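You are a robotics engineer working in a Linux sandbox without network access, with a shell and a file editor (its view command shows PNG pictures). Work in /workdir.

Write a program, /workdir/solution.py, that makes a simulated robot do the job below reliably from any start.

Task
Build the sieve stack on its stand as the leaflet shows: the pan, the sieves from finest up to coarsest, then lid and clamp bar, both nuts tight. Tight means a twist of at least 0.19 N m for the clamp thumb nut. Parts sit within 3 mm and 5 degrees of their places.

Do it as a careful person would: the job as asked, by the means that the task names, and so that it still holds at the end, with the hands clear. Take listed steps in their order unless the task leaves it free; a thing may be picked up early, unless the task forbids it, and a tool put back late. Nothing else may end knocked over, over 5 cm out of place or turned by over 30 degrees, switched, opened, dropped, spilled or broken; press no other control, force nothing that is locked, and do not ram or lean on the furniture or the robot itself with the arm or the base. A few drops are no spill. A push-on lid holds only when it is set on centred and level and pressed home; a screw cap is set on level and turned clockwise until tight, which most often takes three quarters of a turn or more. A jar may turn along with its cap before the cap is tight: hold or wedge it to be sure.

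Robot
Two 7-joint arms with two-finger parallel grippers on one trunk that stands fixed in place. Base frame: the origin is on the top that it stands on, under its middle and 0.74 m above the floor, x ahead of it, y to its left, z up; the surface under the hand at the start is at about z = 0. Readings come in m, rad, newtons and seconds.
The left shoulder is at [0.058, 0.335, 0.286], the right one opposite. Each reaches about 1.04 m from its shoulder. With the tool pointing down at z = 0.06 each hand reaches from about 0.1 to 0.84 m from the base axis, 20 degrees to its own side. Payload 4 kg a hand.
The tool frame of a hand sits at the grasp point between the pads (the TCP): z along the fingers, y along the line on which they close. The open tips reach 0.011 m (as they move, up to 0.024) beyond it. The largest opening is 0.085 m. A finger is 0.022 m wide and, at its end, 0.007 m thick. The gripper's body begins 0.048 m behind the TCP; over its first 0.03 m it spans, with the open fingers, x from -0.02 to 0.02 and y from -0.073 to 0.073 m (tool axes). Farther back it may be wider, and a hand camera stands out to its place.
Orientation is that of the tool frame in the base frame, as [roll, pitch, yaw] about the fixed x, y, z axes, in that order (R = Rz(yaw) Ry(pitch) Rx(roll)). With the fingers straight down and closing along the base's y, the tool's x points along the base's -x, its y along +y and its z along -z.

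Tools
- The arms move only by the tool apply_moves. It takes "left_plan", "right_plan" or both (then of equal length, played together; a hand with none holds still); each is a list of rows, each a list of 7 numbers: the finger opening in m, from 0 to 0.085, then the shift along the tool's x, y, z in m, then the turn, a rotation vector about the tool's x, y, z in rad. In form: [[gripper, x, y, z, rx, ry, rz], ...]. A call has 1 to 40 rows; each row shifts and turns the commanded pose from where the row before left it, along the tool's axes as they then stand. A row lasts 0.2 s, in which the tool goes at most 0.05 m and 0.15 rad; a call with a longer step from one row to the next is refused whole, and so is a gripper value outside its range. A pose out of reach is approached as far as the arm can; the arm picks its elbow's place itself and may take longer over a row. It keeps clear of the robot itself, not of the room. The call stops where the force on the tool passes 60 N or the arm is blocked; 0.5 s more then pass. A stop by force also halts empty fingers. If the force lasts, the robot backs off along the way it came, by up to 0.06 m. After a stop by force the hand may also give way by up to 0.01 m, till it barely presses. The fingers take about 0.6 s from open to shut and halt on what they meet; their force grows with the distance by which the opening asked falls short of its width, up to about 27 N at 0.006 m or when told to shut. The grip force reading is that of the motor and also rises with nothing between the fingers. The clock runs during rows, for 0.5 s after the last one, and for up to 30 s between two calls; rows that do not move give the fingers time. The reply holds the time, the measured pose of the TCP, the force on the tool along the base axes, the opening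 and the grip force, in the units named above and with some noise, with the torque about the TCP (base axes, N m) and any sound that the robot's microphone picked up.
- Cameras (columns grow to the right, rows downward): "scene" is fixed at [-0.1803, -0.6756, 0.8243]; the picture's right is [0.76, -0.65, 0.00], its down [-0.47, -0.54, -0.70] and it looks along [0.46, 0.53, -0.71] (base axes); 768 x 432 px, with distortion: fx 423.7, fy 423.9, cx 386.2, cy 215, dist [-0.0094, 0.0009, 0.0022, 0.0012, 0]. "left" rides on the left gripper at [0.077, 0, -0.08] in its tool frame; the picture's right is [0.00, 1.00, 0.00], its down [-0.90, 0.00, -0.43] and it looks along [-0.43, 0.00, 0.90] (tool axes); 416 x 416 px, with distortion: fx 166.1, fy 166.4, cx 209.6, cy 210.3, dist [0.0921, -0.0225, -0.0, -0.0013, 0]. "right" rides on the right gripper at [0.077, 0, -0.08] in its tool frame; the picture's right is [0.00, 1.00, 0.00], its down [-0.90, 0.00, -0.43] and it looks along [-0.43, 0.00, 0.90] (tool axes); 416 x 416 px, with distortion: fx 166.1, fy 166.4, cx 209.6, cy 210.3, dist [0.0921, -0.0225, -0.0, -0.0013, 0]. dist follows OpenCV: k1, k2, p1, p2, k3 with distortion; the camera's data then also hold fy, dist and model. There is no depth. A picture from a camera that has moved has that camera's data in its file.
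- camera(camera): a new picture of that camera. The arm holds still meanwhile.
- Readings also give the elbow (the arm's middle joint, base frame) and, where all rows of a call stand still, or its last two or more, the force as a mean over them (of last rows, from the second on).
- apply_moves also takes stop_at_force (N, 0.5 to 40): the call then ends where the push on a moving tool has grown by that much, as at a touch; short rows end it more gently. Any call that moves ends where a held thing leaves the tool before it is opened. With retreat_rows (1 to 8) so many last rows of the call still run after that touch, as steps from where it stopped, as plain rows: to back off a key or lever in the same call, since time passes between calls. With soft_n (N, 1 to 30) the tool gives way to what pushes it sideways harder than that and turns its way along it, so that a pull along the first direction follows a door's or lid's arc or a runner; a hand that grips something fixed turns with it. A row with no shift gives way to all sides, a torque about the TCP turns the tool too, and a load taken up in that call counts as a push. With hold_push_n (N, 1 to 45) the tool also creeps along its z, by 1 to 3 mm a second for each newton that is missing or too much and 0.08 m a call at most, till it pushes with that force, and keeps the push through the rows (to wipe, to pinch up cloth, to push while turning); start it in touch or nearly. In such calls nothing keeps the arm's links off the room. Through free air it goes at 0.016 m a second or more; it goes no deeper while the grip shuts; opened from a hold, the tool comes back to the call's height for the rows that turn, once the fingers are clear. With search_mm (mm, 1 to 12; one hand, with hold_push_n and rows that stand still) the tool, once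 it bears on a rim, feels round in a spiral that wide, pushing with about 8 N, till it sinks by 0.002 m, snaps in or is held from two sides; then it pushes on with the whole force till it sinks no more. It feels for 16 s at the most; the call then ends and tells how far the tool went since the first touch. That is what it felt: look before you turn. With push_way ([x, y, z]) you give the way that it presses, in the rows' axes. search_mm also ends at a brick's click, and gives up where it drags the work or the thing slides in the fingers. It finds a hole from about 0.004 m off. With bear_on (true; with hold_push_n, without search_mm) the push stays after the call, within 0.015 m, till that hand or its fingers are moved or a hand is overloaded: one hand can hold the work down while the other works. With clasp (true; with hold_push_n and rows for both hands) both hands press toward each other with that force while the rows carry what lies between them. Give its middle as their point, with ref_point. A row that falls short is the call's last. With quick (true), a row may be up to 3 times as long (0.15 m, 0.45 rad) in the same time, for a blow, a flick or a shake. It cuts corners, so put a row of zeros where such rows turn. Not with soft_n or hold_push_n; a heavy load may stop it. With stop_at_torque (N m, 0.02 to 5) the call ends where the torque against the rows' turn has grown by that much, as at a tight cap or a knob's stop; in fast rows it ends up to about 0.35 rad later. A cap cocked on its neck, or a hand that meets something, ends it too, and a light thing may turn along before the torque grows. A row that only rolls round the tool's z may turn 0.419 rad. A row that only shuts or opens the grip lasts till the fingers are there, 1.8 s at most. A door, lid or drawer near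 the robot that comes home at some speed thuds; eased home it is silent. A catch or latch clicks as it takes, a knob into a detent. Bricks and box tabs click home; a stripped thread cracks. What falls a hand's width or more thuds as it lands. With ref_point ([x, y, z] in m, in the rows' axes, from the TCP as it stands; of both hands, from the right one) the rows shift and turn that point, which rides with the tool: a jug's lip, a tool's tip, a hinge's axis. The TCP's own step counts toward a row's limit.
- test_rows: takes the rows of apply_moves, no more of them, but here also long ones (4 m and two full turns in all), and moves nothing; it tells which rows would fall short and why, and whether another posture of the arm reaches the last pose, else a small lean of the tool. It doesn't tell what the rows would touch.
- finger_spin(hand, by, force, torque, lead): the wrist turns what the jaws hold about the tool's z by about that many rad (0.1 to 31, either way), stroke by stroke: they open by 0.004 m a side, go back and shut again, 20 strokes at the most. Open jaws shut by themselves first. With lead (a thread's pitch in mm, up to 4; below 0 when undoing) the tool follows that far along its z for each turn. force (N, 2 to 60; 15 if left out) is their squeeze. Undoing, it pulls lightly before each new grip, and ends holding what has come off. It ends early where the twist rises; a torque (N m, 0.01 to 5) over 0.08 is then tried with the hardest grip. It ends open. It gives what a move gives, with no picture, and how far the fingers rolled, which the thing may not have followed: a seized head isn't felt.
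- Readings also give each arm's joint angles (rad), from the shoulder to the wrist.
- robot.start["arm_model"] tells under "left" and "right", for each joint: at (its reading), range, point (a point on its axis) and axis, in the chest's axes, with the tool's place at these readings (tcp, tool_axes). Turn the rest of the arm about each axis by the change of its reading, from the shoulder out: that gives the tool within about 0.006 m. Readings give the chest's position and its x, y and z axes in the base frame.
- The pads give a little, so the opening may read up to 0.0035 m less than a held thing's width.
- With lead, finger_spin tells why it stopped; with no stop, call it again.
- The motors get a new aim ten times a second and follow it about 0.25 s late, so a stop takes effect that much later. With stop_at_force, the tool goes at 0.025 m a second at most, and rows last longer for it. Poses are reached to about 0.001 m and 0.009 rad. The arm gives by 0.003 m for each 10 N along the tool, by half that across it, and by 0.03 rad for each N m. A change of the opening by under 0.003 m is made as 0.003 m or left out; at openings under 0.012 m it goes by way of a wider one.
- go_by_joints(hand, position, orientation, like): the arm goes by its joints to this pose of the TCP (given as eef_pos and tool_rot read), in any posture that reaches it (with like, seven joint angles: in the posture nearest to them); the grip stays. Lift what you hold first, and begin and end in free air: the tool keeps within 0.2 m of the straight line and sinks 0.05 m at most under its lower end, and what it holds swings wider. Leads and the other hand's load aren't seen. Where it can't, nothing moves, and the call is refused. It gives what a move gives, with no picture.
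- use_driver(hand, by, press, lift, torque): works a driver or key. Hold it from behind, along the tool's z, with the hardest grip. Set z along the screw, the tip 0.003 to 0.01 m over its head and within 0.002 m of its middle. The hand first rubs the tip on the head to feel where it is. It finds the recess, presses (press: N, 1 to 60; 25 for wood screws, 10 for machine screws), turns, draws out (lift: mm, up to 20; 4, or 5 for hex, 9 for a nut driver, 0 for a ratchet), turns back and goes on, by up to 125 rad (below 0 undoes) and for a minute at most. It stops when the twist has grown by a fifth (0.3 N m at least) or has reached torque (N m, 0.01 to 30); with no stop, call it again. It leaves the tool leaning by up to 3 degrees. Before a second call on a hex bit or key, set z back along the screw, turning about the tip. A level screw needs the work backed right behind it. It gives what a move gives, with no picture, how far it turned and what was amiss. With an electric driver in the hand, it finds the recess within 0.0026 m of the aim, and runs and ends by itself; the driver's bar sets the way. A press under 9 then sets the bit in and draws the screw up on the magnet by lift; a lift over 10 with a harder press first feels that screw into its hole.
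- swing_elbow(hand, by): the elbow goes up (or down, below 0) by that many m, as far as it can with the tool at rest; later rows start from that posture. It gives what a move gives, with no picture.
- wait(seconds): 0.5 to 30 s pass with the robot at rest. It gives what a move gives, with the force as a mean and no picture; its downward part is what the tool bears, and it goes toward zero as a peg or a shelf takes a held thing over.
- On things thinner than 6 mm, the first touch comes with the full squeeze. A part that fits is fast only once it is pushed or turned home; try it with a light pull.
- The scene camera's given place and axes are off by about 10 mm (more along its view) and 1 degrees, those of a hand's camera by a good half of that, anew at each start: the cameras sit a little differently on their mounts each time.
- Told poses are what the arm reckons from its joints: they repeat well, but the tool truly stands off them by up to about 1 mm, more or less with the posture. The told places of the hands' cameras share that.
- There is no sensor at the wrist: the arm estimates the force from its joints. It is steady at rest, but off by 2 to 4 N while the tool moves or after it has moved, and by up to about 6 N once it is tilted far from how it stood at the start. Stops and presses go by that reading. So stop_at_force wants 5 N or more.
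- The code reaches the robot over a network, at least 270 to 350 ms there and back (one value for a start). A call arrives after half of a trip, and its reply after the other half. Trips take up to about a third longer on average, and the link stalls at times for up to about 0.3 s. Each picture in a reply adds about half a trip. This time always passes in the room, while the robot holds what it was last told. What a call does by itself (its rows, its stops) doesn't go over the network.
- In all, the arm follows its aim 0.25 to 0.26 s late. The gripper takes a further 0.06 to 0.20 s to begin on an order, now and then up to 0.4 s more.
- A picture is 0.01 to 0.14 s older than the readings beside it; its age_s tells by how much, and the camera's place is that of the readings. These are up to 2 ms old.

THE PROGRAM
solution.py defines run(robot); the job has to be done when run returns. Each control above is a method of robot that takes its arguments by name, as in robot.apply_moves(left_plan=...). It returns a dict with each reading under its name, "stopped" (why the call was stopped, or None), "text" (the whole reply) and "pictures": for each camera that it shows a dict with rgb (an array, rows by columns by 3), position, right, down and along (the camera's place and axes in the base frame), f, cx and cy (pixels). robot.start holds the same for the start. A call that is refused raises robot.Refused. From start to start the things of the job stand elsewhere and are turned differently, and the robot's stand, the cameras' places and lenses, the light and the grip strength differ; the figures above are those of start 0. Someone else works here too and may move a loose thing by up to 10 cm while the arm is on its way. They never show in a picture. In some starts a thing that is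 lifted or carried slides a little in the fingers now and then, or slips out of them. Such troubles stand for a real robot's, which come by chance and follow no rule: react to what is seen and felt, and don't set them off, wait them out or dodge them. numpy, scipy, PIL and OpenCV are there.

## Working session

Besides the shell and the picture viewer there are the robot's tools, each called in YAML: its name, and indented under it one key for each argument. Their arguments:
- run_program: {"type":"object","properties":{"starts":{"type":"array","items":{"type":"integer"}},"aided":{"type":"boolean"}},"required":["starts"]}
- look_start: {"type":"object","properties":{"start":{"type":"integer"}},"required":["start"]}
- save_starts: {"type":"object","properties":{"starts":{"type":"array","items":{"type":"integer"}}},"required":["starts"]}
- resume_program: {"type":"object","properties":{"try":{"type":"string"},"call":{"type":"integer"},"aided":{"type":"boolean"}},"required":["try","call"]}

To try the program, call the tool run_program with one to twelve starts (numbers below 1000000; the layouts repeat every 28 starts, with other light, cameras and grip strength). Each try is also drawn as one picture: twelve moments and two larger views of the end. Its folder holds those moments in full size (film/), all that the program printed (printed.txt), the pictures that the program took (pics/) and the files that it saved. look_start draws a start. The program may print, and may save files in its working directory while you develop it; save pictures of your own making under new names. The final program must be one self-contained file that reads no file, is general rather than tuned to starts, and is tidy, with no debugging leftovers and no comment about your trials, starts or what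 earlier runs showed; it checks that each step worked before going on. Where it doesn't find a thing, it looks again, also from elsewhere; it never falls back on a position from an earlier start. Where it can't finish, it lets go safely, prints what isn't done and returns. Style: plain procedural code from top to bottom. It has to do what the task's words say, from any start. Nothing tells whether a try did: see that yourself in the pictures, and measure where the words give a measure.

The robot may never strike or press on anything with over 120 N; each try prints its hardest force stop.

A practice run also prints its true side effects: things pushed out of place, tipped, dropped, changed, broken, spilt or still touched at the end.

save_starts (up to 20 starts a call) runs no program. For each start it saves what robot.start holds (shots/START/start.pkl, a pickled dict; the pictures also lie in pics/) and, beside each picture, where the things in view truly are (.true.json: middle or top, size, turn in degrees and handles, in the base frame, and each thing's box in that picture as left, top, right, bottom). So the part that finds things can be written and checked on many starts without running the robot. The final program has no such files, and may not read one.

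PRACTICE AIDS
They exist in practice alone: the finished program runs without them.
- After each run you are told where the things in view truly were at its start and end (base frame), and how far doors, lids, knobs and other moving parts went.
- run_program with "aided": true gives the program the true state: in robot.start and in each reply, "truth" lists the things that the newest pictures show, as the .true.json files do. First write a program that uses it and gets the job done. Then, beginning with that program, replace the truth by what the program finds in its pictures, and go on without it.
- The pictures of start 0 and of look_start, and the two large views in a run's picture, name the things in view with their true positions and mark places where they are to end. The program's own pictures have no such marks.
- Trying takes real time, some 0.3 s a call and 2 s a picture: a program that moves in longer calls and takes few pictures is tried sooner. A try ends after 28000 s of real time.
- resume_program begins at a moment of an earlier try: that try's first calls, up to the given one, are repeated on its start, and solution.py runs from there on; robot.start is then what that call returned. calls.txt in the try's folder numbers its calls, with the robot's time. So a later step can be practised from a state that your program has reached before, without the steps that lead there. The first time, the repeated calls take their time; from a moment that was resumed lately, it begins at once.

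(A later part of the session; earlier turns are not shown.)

run_program:
  starts: [30,31,35,37,49,55]
  aided: true

```text
start 30: the program ran to its end; ended at 1350 s after 664 calls; force stops 0; side effects: none; picture: runs/028_start30/film.png
truly, at the start (base frame, m): sieve stand middle [0.406, -0.004, 0.117], turned -85.0 degrees; receiver pan middle [0.452, -0.507, 0.014], turned 173.0 degrees; small test sieve middle [0.196, 0.171, 0.014], turned -96.0 degrees; small test sieve middle [0.41, -0.342, 0.014], turned -109.0 degrees; small test sieve middle [0.234, 0.332, 0.014], turned -108.0 degrees; small test sieve middle [0.209, -0.242, 0.014], turned -167.0 degrees; small test sieve middle [0.53, 0.37, 0.014], turned -31.0 degrees; small test sieve middle [0.233, -0.405, 0.014], turned 141.0 degrees; small test sieve middle [0.4, 0.219, 0.014], turned -90.0 degrees; small test sieve middle [0.433, -0.194, 0.014], turned -84.0 degrees; sieve lid middle [0.241, 0.487, 0.016], turned 115.0 degrees; clamp bar middle [0.26, -0.028, 0.006], turned -87.0 degrees; clamp thumb nut middle [0.193, -0.006, 0.008], turned 57.0 degrees; clamp thumb nut middle [0.141, 0.01, 0.008], turned -175.0 degrees; leaflet middle [0.628, -0.203, 0.133], turned -90.0 degrees
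truly, at the end (base frame, m): sieve stand middle [0.406, -0.004, 0.117], turned -85.0 degrees; receiver pan middle [0.405, -0.004, 0.028], turned -159.0 degrees; small test sieve middle [0.405, -0.003, 0.048], turned -62.0 degrees; small test sieve middle [0.405, -0.003, 0.068], turned -18.0 degrees; small test sieve middle [0.405, -0.003, 0.088], turned 164.0 degrees; small test sieve middle [0.405, -0.003, 0.108], turned -68.0 degrees; small test sieve middle [0.314, -0.128, 0.021], turned -59.0 degrees; small test sieve middle [0.233, -0.405, 0.014], turned 141.0 degrees; small test sieve middle [0.4, 0.219, 0.014], turned -90.0 degrees; small test sieve middle [0.433, -0.194, 0.014], turned -84.0 degrees; sieve lid middle [0.241, 0.487, 0.016], turned 115.0 degrees; clamp bar middle [0.25, -0.029, 0.006], turned -96.0 degrees; clamp thumb nut middle [0.193, -0.006, 0.008], turned 57.0 degrees; clamp thumb nut middle [0.141, 0.01, 0.008], turned -175.0 degrees
the orange slipped out of the fingers; trying again
the black slipped out of the fingers; trying again
the fingers met something over the black; trying again
the fingers met something over the black; trying again
the fingers met something over the black; trying again
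the fingers met something over the black; trying again
no way to bring the black to the stand; trying again
the fingers met something over the black; trying again
the fingers met something over the black; trying again
no way to bring the black to the stand; trying again
Stopped: the fingers met something over the black. Not done: black, green, white, red, lid, bar, first nut, second nut, tightening the nuts.

start 31: the program ran to its end; ended at 1456 s after 772 calls; force stops 0; side effects: none; picture: runs/028_start31/film.png
truly, at the start (base frame, m): sieve stand middle [0.396, -0.018, 0.117], turned -93.0 degrees; receiver pan middle [0.422, -0.479, 0.014], turned 162.0 degrees; small test sieve middle [0.189, 0.154, 0.014], turned -121.0 degrees; small test sieve middle [0.381, -0.33, 0.014], turned -84.0 degrees; small test sieve middle [0.174, 0.496, 0.014], turned -66.0 degrees; small test sieve middle [0.153, -0.147, 0.014], turned 93.0 degrees; small test sieve middle [0.351, 0.31, 0.014], turned -93.0 degrees; small test sieve middle [0.185, -0.354, 0.014], turned -2.0 degrees; small test sieve middle [0.365, 0.173, 0.014], turned -89.0 degrees; small test sieve middle [0.39, -0.198, 0.014], turned -90.0 degrees; sieve lid middle [0.355, 0.474, 0.016], turned 80.0 degrees; clamp bar middle [0.269, -0.044, 0.006], turned -98.0 degrees; clamp thumb nut middle [0.169, 0.311, 0.008], turned -66.0 degrees; clamp thumb nut middle [0.113, -0.032, 0.008], turned -135.0 degrees; leaflet middle [0.659, -0.277, 0.133], turned -85.0 degrees
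truly, at the end (base frame, m): sieve stand middle [0.396, -0.018, 0.117], turned -93.0 degrees; receiver pan middle [0.396, -0.018, 0.028], turned -167.0 degrees; small test sieve middle [0.396, -0.018, 0.048], turned 165.0 degrees; small test sieve middle [0.396, -0.018, 0.068], turned -54.0 degrees; small test sieve middle [0.396, -0.018, 0.088], turned -61.0 degrees; small test sieve middle [0.396, -0.018, 0.108], turned 17.0 degrees; small test sieve middle [0.396, -0.018, 0.128], turned -97.0 degrees; small test sieve middle [0.396, -0.018, 0.148], turned -35.0 degrees; small test sieve middle [0.582, 0.128, 0.014], turned -58.0 degrees; small test sieve middle [0.39, -0.198, 0.014], turned -90.0 degrees; sieve lid middle [0.355, 0.474, 0.016], turned 80.0 degrees; clamp bar middle [0.249, -0.135, 0.006], turned -98.0 degrees; clamp thumb nut middle [0.169, 0.311, 0.008], turned -66.0 degrees; clamp thumb nut middle [0.113, -0.032, 0.008], turned -135.0 degrees
the pan slipped out of the fingers; trying again
the purple slipped out of the fingers; trying again
the orange slipped out of the fingers; trying again
the black slipped out of the fingers; trying again
the green slipped out of the fingers; trying again
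the white slipped out of the fingers; trying again
the fingers met something over the white; trying again
the fingers met something over the white; trying again
the fingers met something over the white; trying again
the fingers met something over the white; trying again
the fingers met something over the white; trying again
the fingers met something over the white; trying again
the fingers met something over the white; trying again
the fingers met something over the white; trying again
Stopped: the fingers met something over the white. Not done: white, red, lid, bar, first nut, second nut, tightening the nuts.

start 35: the program ran to its end; ended at 924 s after 446 calls; force stops 0; side effects: none; picture: runs/028_start35/film.png
truly, at the start (base frame, m): sieve stand middle [0.361, 0.076, 0.117], turned 4.0 degrees; receiver pan middle [0.83, -0.121, 0.014], turned -116.0 degrees; small test sieve middle [0.206, -0.099, 0.014], turned -8.0 degrees; small test sieve middle [0.705, 0.048, 0.014], turned 7.0 degrees; small test sieve middle [0.045, -0.138, 0.014], turned -12.0 degrees; small test sieve middle [0.528, -0.22, 0.014], turned -161.0 degrees; small test sieve middle [0.025, 0.171, 0.014], turned -122.0 degrees; small test sieve middle [0.68, -0.091, 0.014], turned -9.0 degrees; small test sieve middle [0.175, 0.06, 0.014], turned 5.0 degrees; small test sieve middle [0.553, 0.067, 0.014], turned 7.0 degrees; sieve lid middle [-0.136, -0.072, 0.016], turned 17.0 degrees; clamp bar middle [0.455, -0.055, 0.006], turned 3.0 degrees; clamp thumb nut middle [0.304, -0.292, 0.008], turned 53.0 degrees; clamp thumb nut middle [0.363, -0.275, 0.008], turned -73.0 degrees; leaflet middle [0.648, 0.289, 0.133], turned -6.0 degrees
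truly, at the end (base frame, m): sieve stand middle [0.361, 0.076, 0.117], turned 4.0 degrees; receiver pan middle [0.361, 0.075, 0.028], turned -86.0 degrees; small test sieve middle [0.377, -0.121, 0.02], turned 124.0 degrees; small test sieve middle [0.705, 0.048, 0.014], turned 7.0 degrees; small test sieve middle [0.045, -0.138, 0.014], turned -12.0 degrees; small test sieve middle [0.528, -0.22, 0.014], turned -161.0 degrees; small test sieve middle [0.025, 0.171, 0.014], turned -122.0 degrees; small test sieve middle [0.68, -0.091, 0.014], turned -9.0 degrees; small test sieve middle [0.175, 0.06, 0.014], turned 5.0 degrees; small test sieve middle [0.553, 0.067, 0.014], turned 7.0 degrees; sieve lid middle [-0.136, -0.072, 0.016], turned 17.0 degrees; clamp bar middle [0.455, -0.055, 0.006], turned 3.0 degrees; clamp thumb nut middle [0.304, -0.292, 0.008], turned 53.0 degrees; clamp thumb nut middle [0.363, -0.275, 0.008], turned -73.0 degrees
the purple slipped out of the fingers; trying again
what was taken for the purple is the white; trying again
what was taken for the purple is the white; trying again
what was taken for the purple is the white; trying again
what was taken for the purple is the white; trying again
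what was taken for the purple is the white; trying again
what was taken for the purple is the white; trying again
what was taken for the purple is the white; trying again
what was taken for the purple is the white; trying again
Stopped: what was taken for the purple is the white. Not done: purple, yellow, blue, orange, black, green, white, red, lid, bar, first nut, second nut

start 37: the program ran to its end; ended at 2289 s after 1023 calls; force stops 0; side effects: none; picture: runs/028_start37/film.png
truly, at the start (base frame, m): sieve stand middle [0.393, -0.019, 0.117], turned -91.0 degrees; receiver pan middle [0.358, -0.498, 0.014], turned 171.0 degrees; small test sieve middle [0.25, 0.178, 0.014], turned -90.0 degrees; small test sieve middle [0.387, -0.356, 0.014], turned -99.0 degrees; small test sieve middle [0.222, 0.319, 0.014], turned -107.0 degrees; small test sieve middle [0.147, -0.079, 0.014], turned 98.0 degrees; small test sieve middle [0.474, 0.321, 0.014], turned 178.0 degrees; small test sieve middle [0.177, -0.265, 0.014], turned -3.0 degrees; small test sieve middle [0.396, 0.189, 0.014], turned -93.0 degrees; small test sieve middle [0.365, -0.214, 0.014], turned -103.0 degrees; sieve lid middle [0.421, 0.485, 0.016], turned -97.0 degrees; clamp bar middle [0.283, -0.017, 0.006], turned -89.0 degrees; clamp thumb nut middle [0.142, 0.022, 0.008], turned -15.0 degrees; clamp thumb nut middle [0.21, 0.016, 0.008], turned -18.0 degrees; leaflet middle [0.61, -0.285, 0.133], turned -95.0 degrees
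truly, at the end (base frame, m): sieve stand middle [0.393, -0.019, 0.117], turned -91.0 degrees; receiver pan middle [0.394, -0.018, 0.028], turned 110.0 degrees; small test sieve middle [0.394, -0.018, 0.048], turned 9.0 degrees; small test sieve middle [0.395, -0.018, 0.068], turned 105.0 degrees; small test sieve middle [0.396, -0.018, 0.088], turned -49.0 degrees; small test sieve middle [0.319, -0.029, 0.062], turned 75.0 degrees; small test sieve middle [0.477, 0.324, 0.014], turned 177.0 degrees; small test sieve middle [0.177, -0.265, 0.014], turned -3.0 degrees; small test sieve middle [0.397, 0.188, 0.014], turned -94.0 degrees; small test sieve middle [0.365, -0.214, 0.014], turned -103.0 degrees; sieve lid middle [0.421, 0.485, 0.016], turned -97.0 degrees; clamp bar middle [0.283, -0.017, 0.006], turned -89.0 degrees; clamp thumb nut middle [0.142, 0.022, 0.008], turned -15.0 degrees; clamp thumb nut middle [0.209, 0.019, 0.008], turned -17.0 degrees
the pan slipped out of the fingers; trying again
the purple slipped out of the fingers; trying again
the yellow slipped out of the fingers; trying again
the blue slipped out of the fingers; trying again
the orange slipped out of the fingers; trying again
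couldn't find the orange again; trying again
couldn't find the orange again; trying again
couldn't find the orange again; trying again
couldn't find the orange again; trying again
couldn't find the orange again; trying again
couldn't find the orange again; trying again
couldn't find the orange again; trying again
couldn't find the orange again; trying again
Stopped: couldn't find the orange again. Not done: orange, black, green, white, red, lid, bar, first nut, second nut, tightening the nuts.

start 49: the program ran to its end; ended at 2684 s after 1307 calls; force stops 0; side effects: none; picture: runs/028_start49/film.png
truly, at the start (base frame, m): sieve stand middle [0.481, 0.025, 0.117], turned -173.0 degrees; receiver pan middle [0.233, -0.476, 0.014], turned 48.0 degrees; small test sieve middle [0.385, -0.335, 0.014], turned -96.0 degrees; small test sieve middle [0.226, 0.31, 0.014], turned -17.0 degrees; small test sieve middle [0.254, -0.204, 0.014], turned -91.0 degrees; small test sieve middle [0.557, 0.299, 0.014], turned 167.0 degrees; small test sieve middle [0.25, -0.33, 0.014], turned -90.0 degrees; small test sieve middle [0.366, 0.207, 0.014], turned -88.0 degrees; small test sieve middle [0.395, -0.203, 0.014], turned -91.0 degrees; sieve lid middle [0.25, 0.504, 0.016], turned 105.0 degrees; clamp bar middle [0.311, -0.004, 0.006], turned -88.0 degrees; clamp thumb nut middle [0.158, -0.195, 0.008], turned 97.0 degrees; clamp thumb nut middle [0.161, -0.093, 0.008], turned 30.0 degrees; leaflet middle [0.578, -0.329, 0.133], turned -87.0 degrees
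truly, at the end (base frame, m): sieve stand middle [0.481, 0.025, 0.117], turned -173.0 degrees; receiver pan middle [0.481, 0.026, 0.028], turned 55.0 degrees; small test sieve middle [0.481, 0.027, 0.047], turned 165.0 degrees; small test sieve middle [0.482, 0.026, 0.067], turned -82.0 degrees; small test sieve middle [0.481, 0.025, 0.087], turned -80.0 degrees; small test sieve middle [0.481, 0.025, 0.107], turned 91.0 degrees; small test sieve middle [0.481, 0.025, 0.127], turned 14.0 degrees; small test sieve middle [0.481, 0.025, 0.147], turned -121.0 degrees; small test sieve middle [0.48, 0.024, 0.167], turned -117.0 degrees; small test sieve middle [0.479, 0.024, 0.187], turned -107.0 degrees; sieve lid middle [0.479, 0.025, 0.21], turned 39.0 degrees; clamp bar middle [0.548, 0.014, 0.033], turned 91.0 degrees; clamp thumb nut middle [0.158, -0.195, 0.008], turned 97.0 degrees; clamp thumb nut middle [0.161, -0.093, 0.008], turned 30.0 degrees
the pan slipped out of the fingers; trying again
the yellow slipped out of the fingers; trying again
the orange slipped out of the fingers; trying again
the black slipped out of the fingers; trying again
the green isn't where it was seen; trying again
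the green slipped out of the fingers; trying again
the bar slipped out of the fingers; trying again
couldn't find the bar again; trying again
couldn't find the bar again; trying again
couldn't find the bar again; trying again
couldn't find the bar again; trying again
couldn't find the bar again; trying again
couldn't find the bar again; trying again
couldn't find the bar again; trying again
couldn't find the bar again; trying again
Stopped: couldn't find the bar again. Not done: bar, first nut, second nut, tightening the nuts.

start 55: the program ran to its end; ended at 2424 s after 1036 calls; force stops 0; side effects: none; picture: runs/028_start55/film.png
truly, at the start (base frame, m): sieve stand middle [0.353, 0.069, 0.117], turned -3.0 degrees; receiver pan middle [0.836, -0.153, 0.014], turned 54.0 degrees; small test sieve middle [0.172, -0.1, 0.014], turned 0.0 degrees; small test sieve middle [0.689, 0.102, 0.014], turned -85.0 degrees; small test sieve middle [0.045, -0.137, 0.014], turned -3.0 degrees; small test sieve middle [0.531, -0.162, 0.014], turned 19.0 degrees; small test sieve middle [0.116, 0.178, 0.014], turned -104.0 degrees; small test sieve middle [0.673, -0.156, 0.014], turned -5.0 degrees; small test sieve middle [0.149, 0.032, 0.014], turned 1.0 degrees; small test sieve middle [0.544, 0.022, 0.014], turned -5.0 degrees; sieve lid middle [-0.141, 0.034, 0.016], turned 94.0 degrees; clamp bar middle [0.353, -0.044, 0.006], turned 0.0 degrees; clamp thumb nut middle [0.393, -0.155, 0.008], turned 122.0 degrees; clamp thumb nut middle [0.282, -0.144, 0.008], turned -102.0 degrees; leaflet middle [0.648, 0.299, 0.133], turned -2.0 degrees
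truly, at the end (base frame, m): sieve stand middle [0.353, 0.069, 0.117], turned -3.0 degrees; receiver pan middle [0.352, 0.07, 0.028], turned 172.0 degrees; small test sieve middle [0.353, 0.07, 0.048], turned -76.0 degrees; small test sieve middle [0.545, 0.1, 0.029], turned -104.0 degrees; small test sieve middle [0.045, -0.137, 0.014], turned -3.0 degrees; small test sieve middle [0.531, -0.162, 0.014], turned 19.0 degrees; small test sieve middle [0.116, 0.178, 0.014], turned -104.0 degrees; small test sieve middle [0.673, -0.156, 0.014], turned -5.0 degrees; small test sieve middle [0.149, 0.032, 0.014], turned 1.0 degrees; small test sieve middle [0.546, 0.022, 0.014], turned -6.0 degrees; sieve lid middle [-0.141, 0.034, 0.016], turned 94.0 degrees; clamp bar middle [0.353, -0.044, 0.006], turned 0.0 degrees; clamp thumb nut middle [0.393, -0.155, 0.008], turned 122.0 degrees; clamp thumb nut middle [0.282, -0.144, 0.008], turned -102.0 degrees
the pan slipped out of the fingers; trying again
couldn't find the pan again; trying again
the purple slipped out of the fingers; trying again
the yellow slipped out of the fingers; trying again
couldn't find the yellow again; trying again
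couldn't find the yellow again; trying again
couldn't find the yellow again; trying again
couldn't find the yellow again; trying again
couldn't find the yellow again; trying again
couldn't find the yellow again; trying again
couldn't find the yellow again; trying again
couldn't find the yellow again; trying again
Stopped: couldn't find the yellow again. Not done: yellow, blue, orange, black, green, white, red, lid, bar, first nut, second nut, tightening the nut
```

```bash
cd /workdir && ls && ls dev runs | head -80 && cat build.sh && wc -l dev/*.py
```

```text
build.sh
dev
dev_bak3
dev_bak4
dev_bak5
dev_bak6
log.txt
pics
runs
shots
solution.py
start0
tmp
views.pkl
dev:
aid.py
aid0.py
aid1.py
drop1.py
ex2.py
ex3.py
ex4.py
ex5.py
exlib.py
p1_model.py
p2_see.py
p3_find.py
p4_grasp.py
p5_task.py
res1.py
res2.py
res3.py
vis0.py

runs:
002_start1
004_start1
005_start1
006_start19
007_start19
008_start19
009_start19
010_start19
011_start19
012_start1
012_start11
012_start14
012_start17
013_start0
013_start1
013_start19
014_start0
014_start1
014_start14
014_start19
014_start2
014_start7
015_start0
015_start1
015_start11
015_start19
015_start5
015_start7
016_start0
016_start11
016_start13
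016_start18
016_start22
016_start26
016_start7
016_start9
017_start10
017_start11
017_start13
017_start15
017_start16
017_start24
017_start25
017_start27
018_start30
018_start31
018_start32
018_start34
018_start36
018_start40
018_start42
018_start45
019_start31
020_start31
021_start31
022_start31
023_start30
024_start30
025_start30
#!/bin/bash
cd /workdir; cat dev/p1_model.py dev/p2_see.py dev/p3_find.py dev/p4_grasp.py dev/p5_task.py > tmp/clean.py
if [ "$1" = final ]; then cp tmp/clean.py solution.py; else cat tmp/clean.py dev/aid.py $2 > solution.py; fi
python -m pyflakes tmp/clean.py 2>/dev/null; wc -l tmp/clean.py
    94 dev/aid.py
    82 dev/aid0.py
    42 dev/aid1.py
    27 dev/drop1.py
    29 dev/ex2.py
    20 dev/ex3.py
     9 dev/ex4.py
    28 dev/ex5.py
   106 dev/exlib.py
   413 dev/p1_model.py
   150 dev/p2_see.py
   421 dev/p3_find.py
    91 dev/p4_grasp.py
   760 dev/p5_task.py
    15 dev/res1.py
    29 dev/res2.py
    47 dev/res3.py
    32 dev/vis0.py
  2395 total
```

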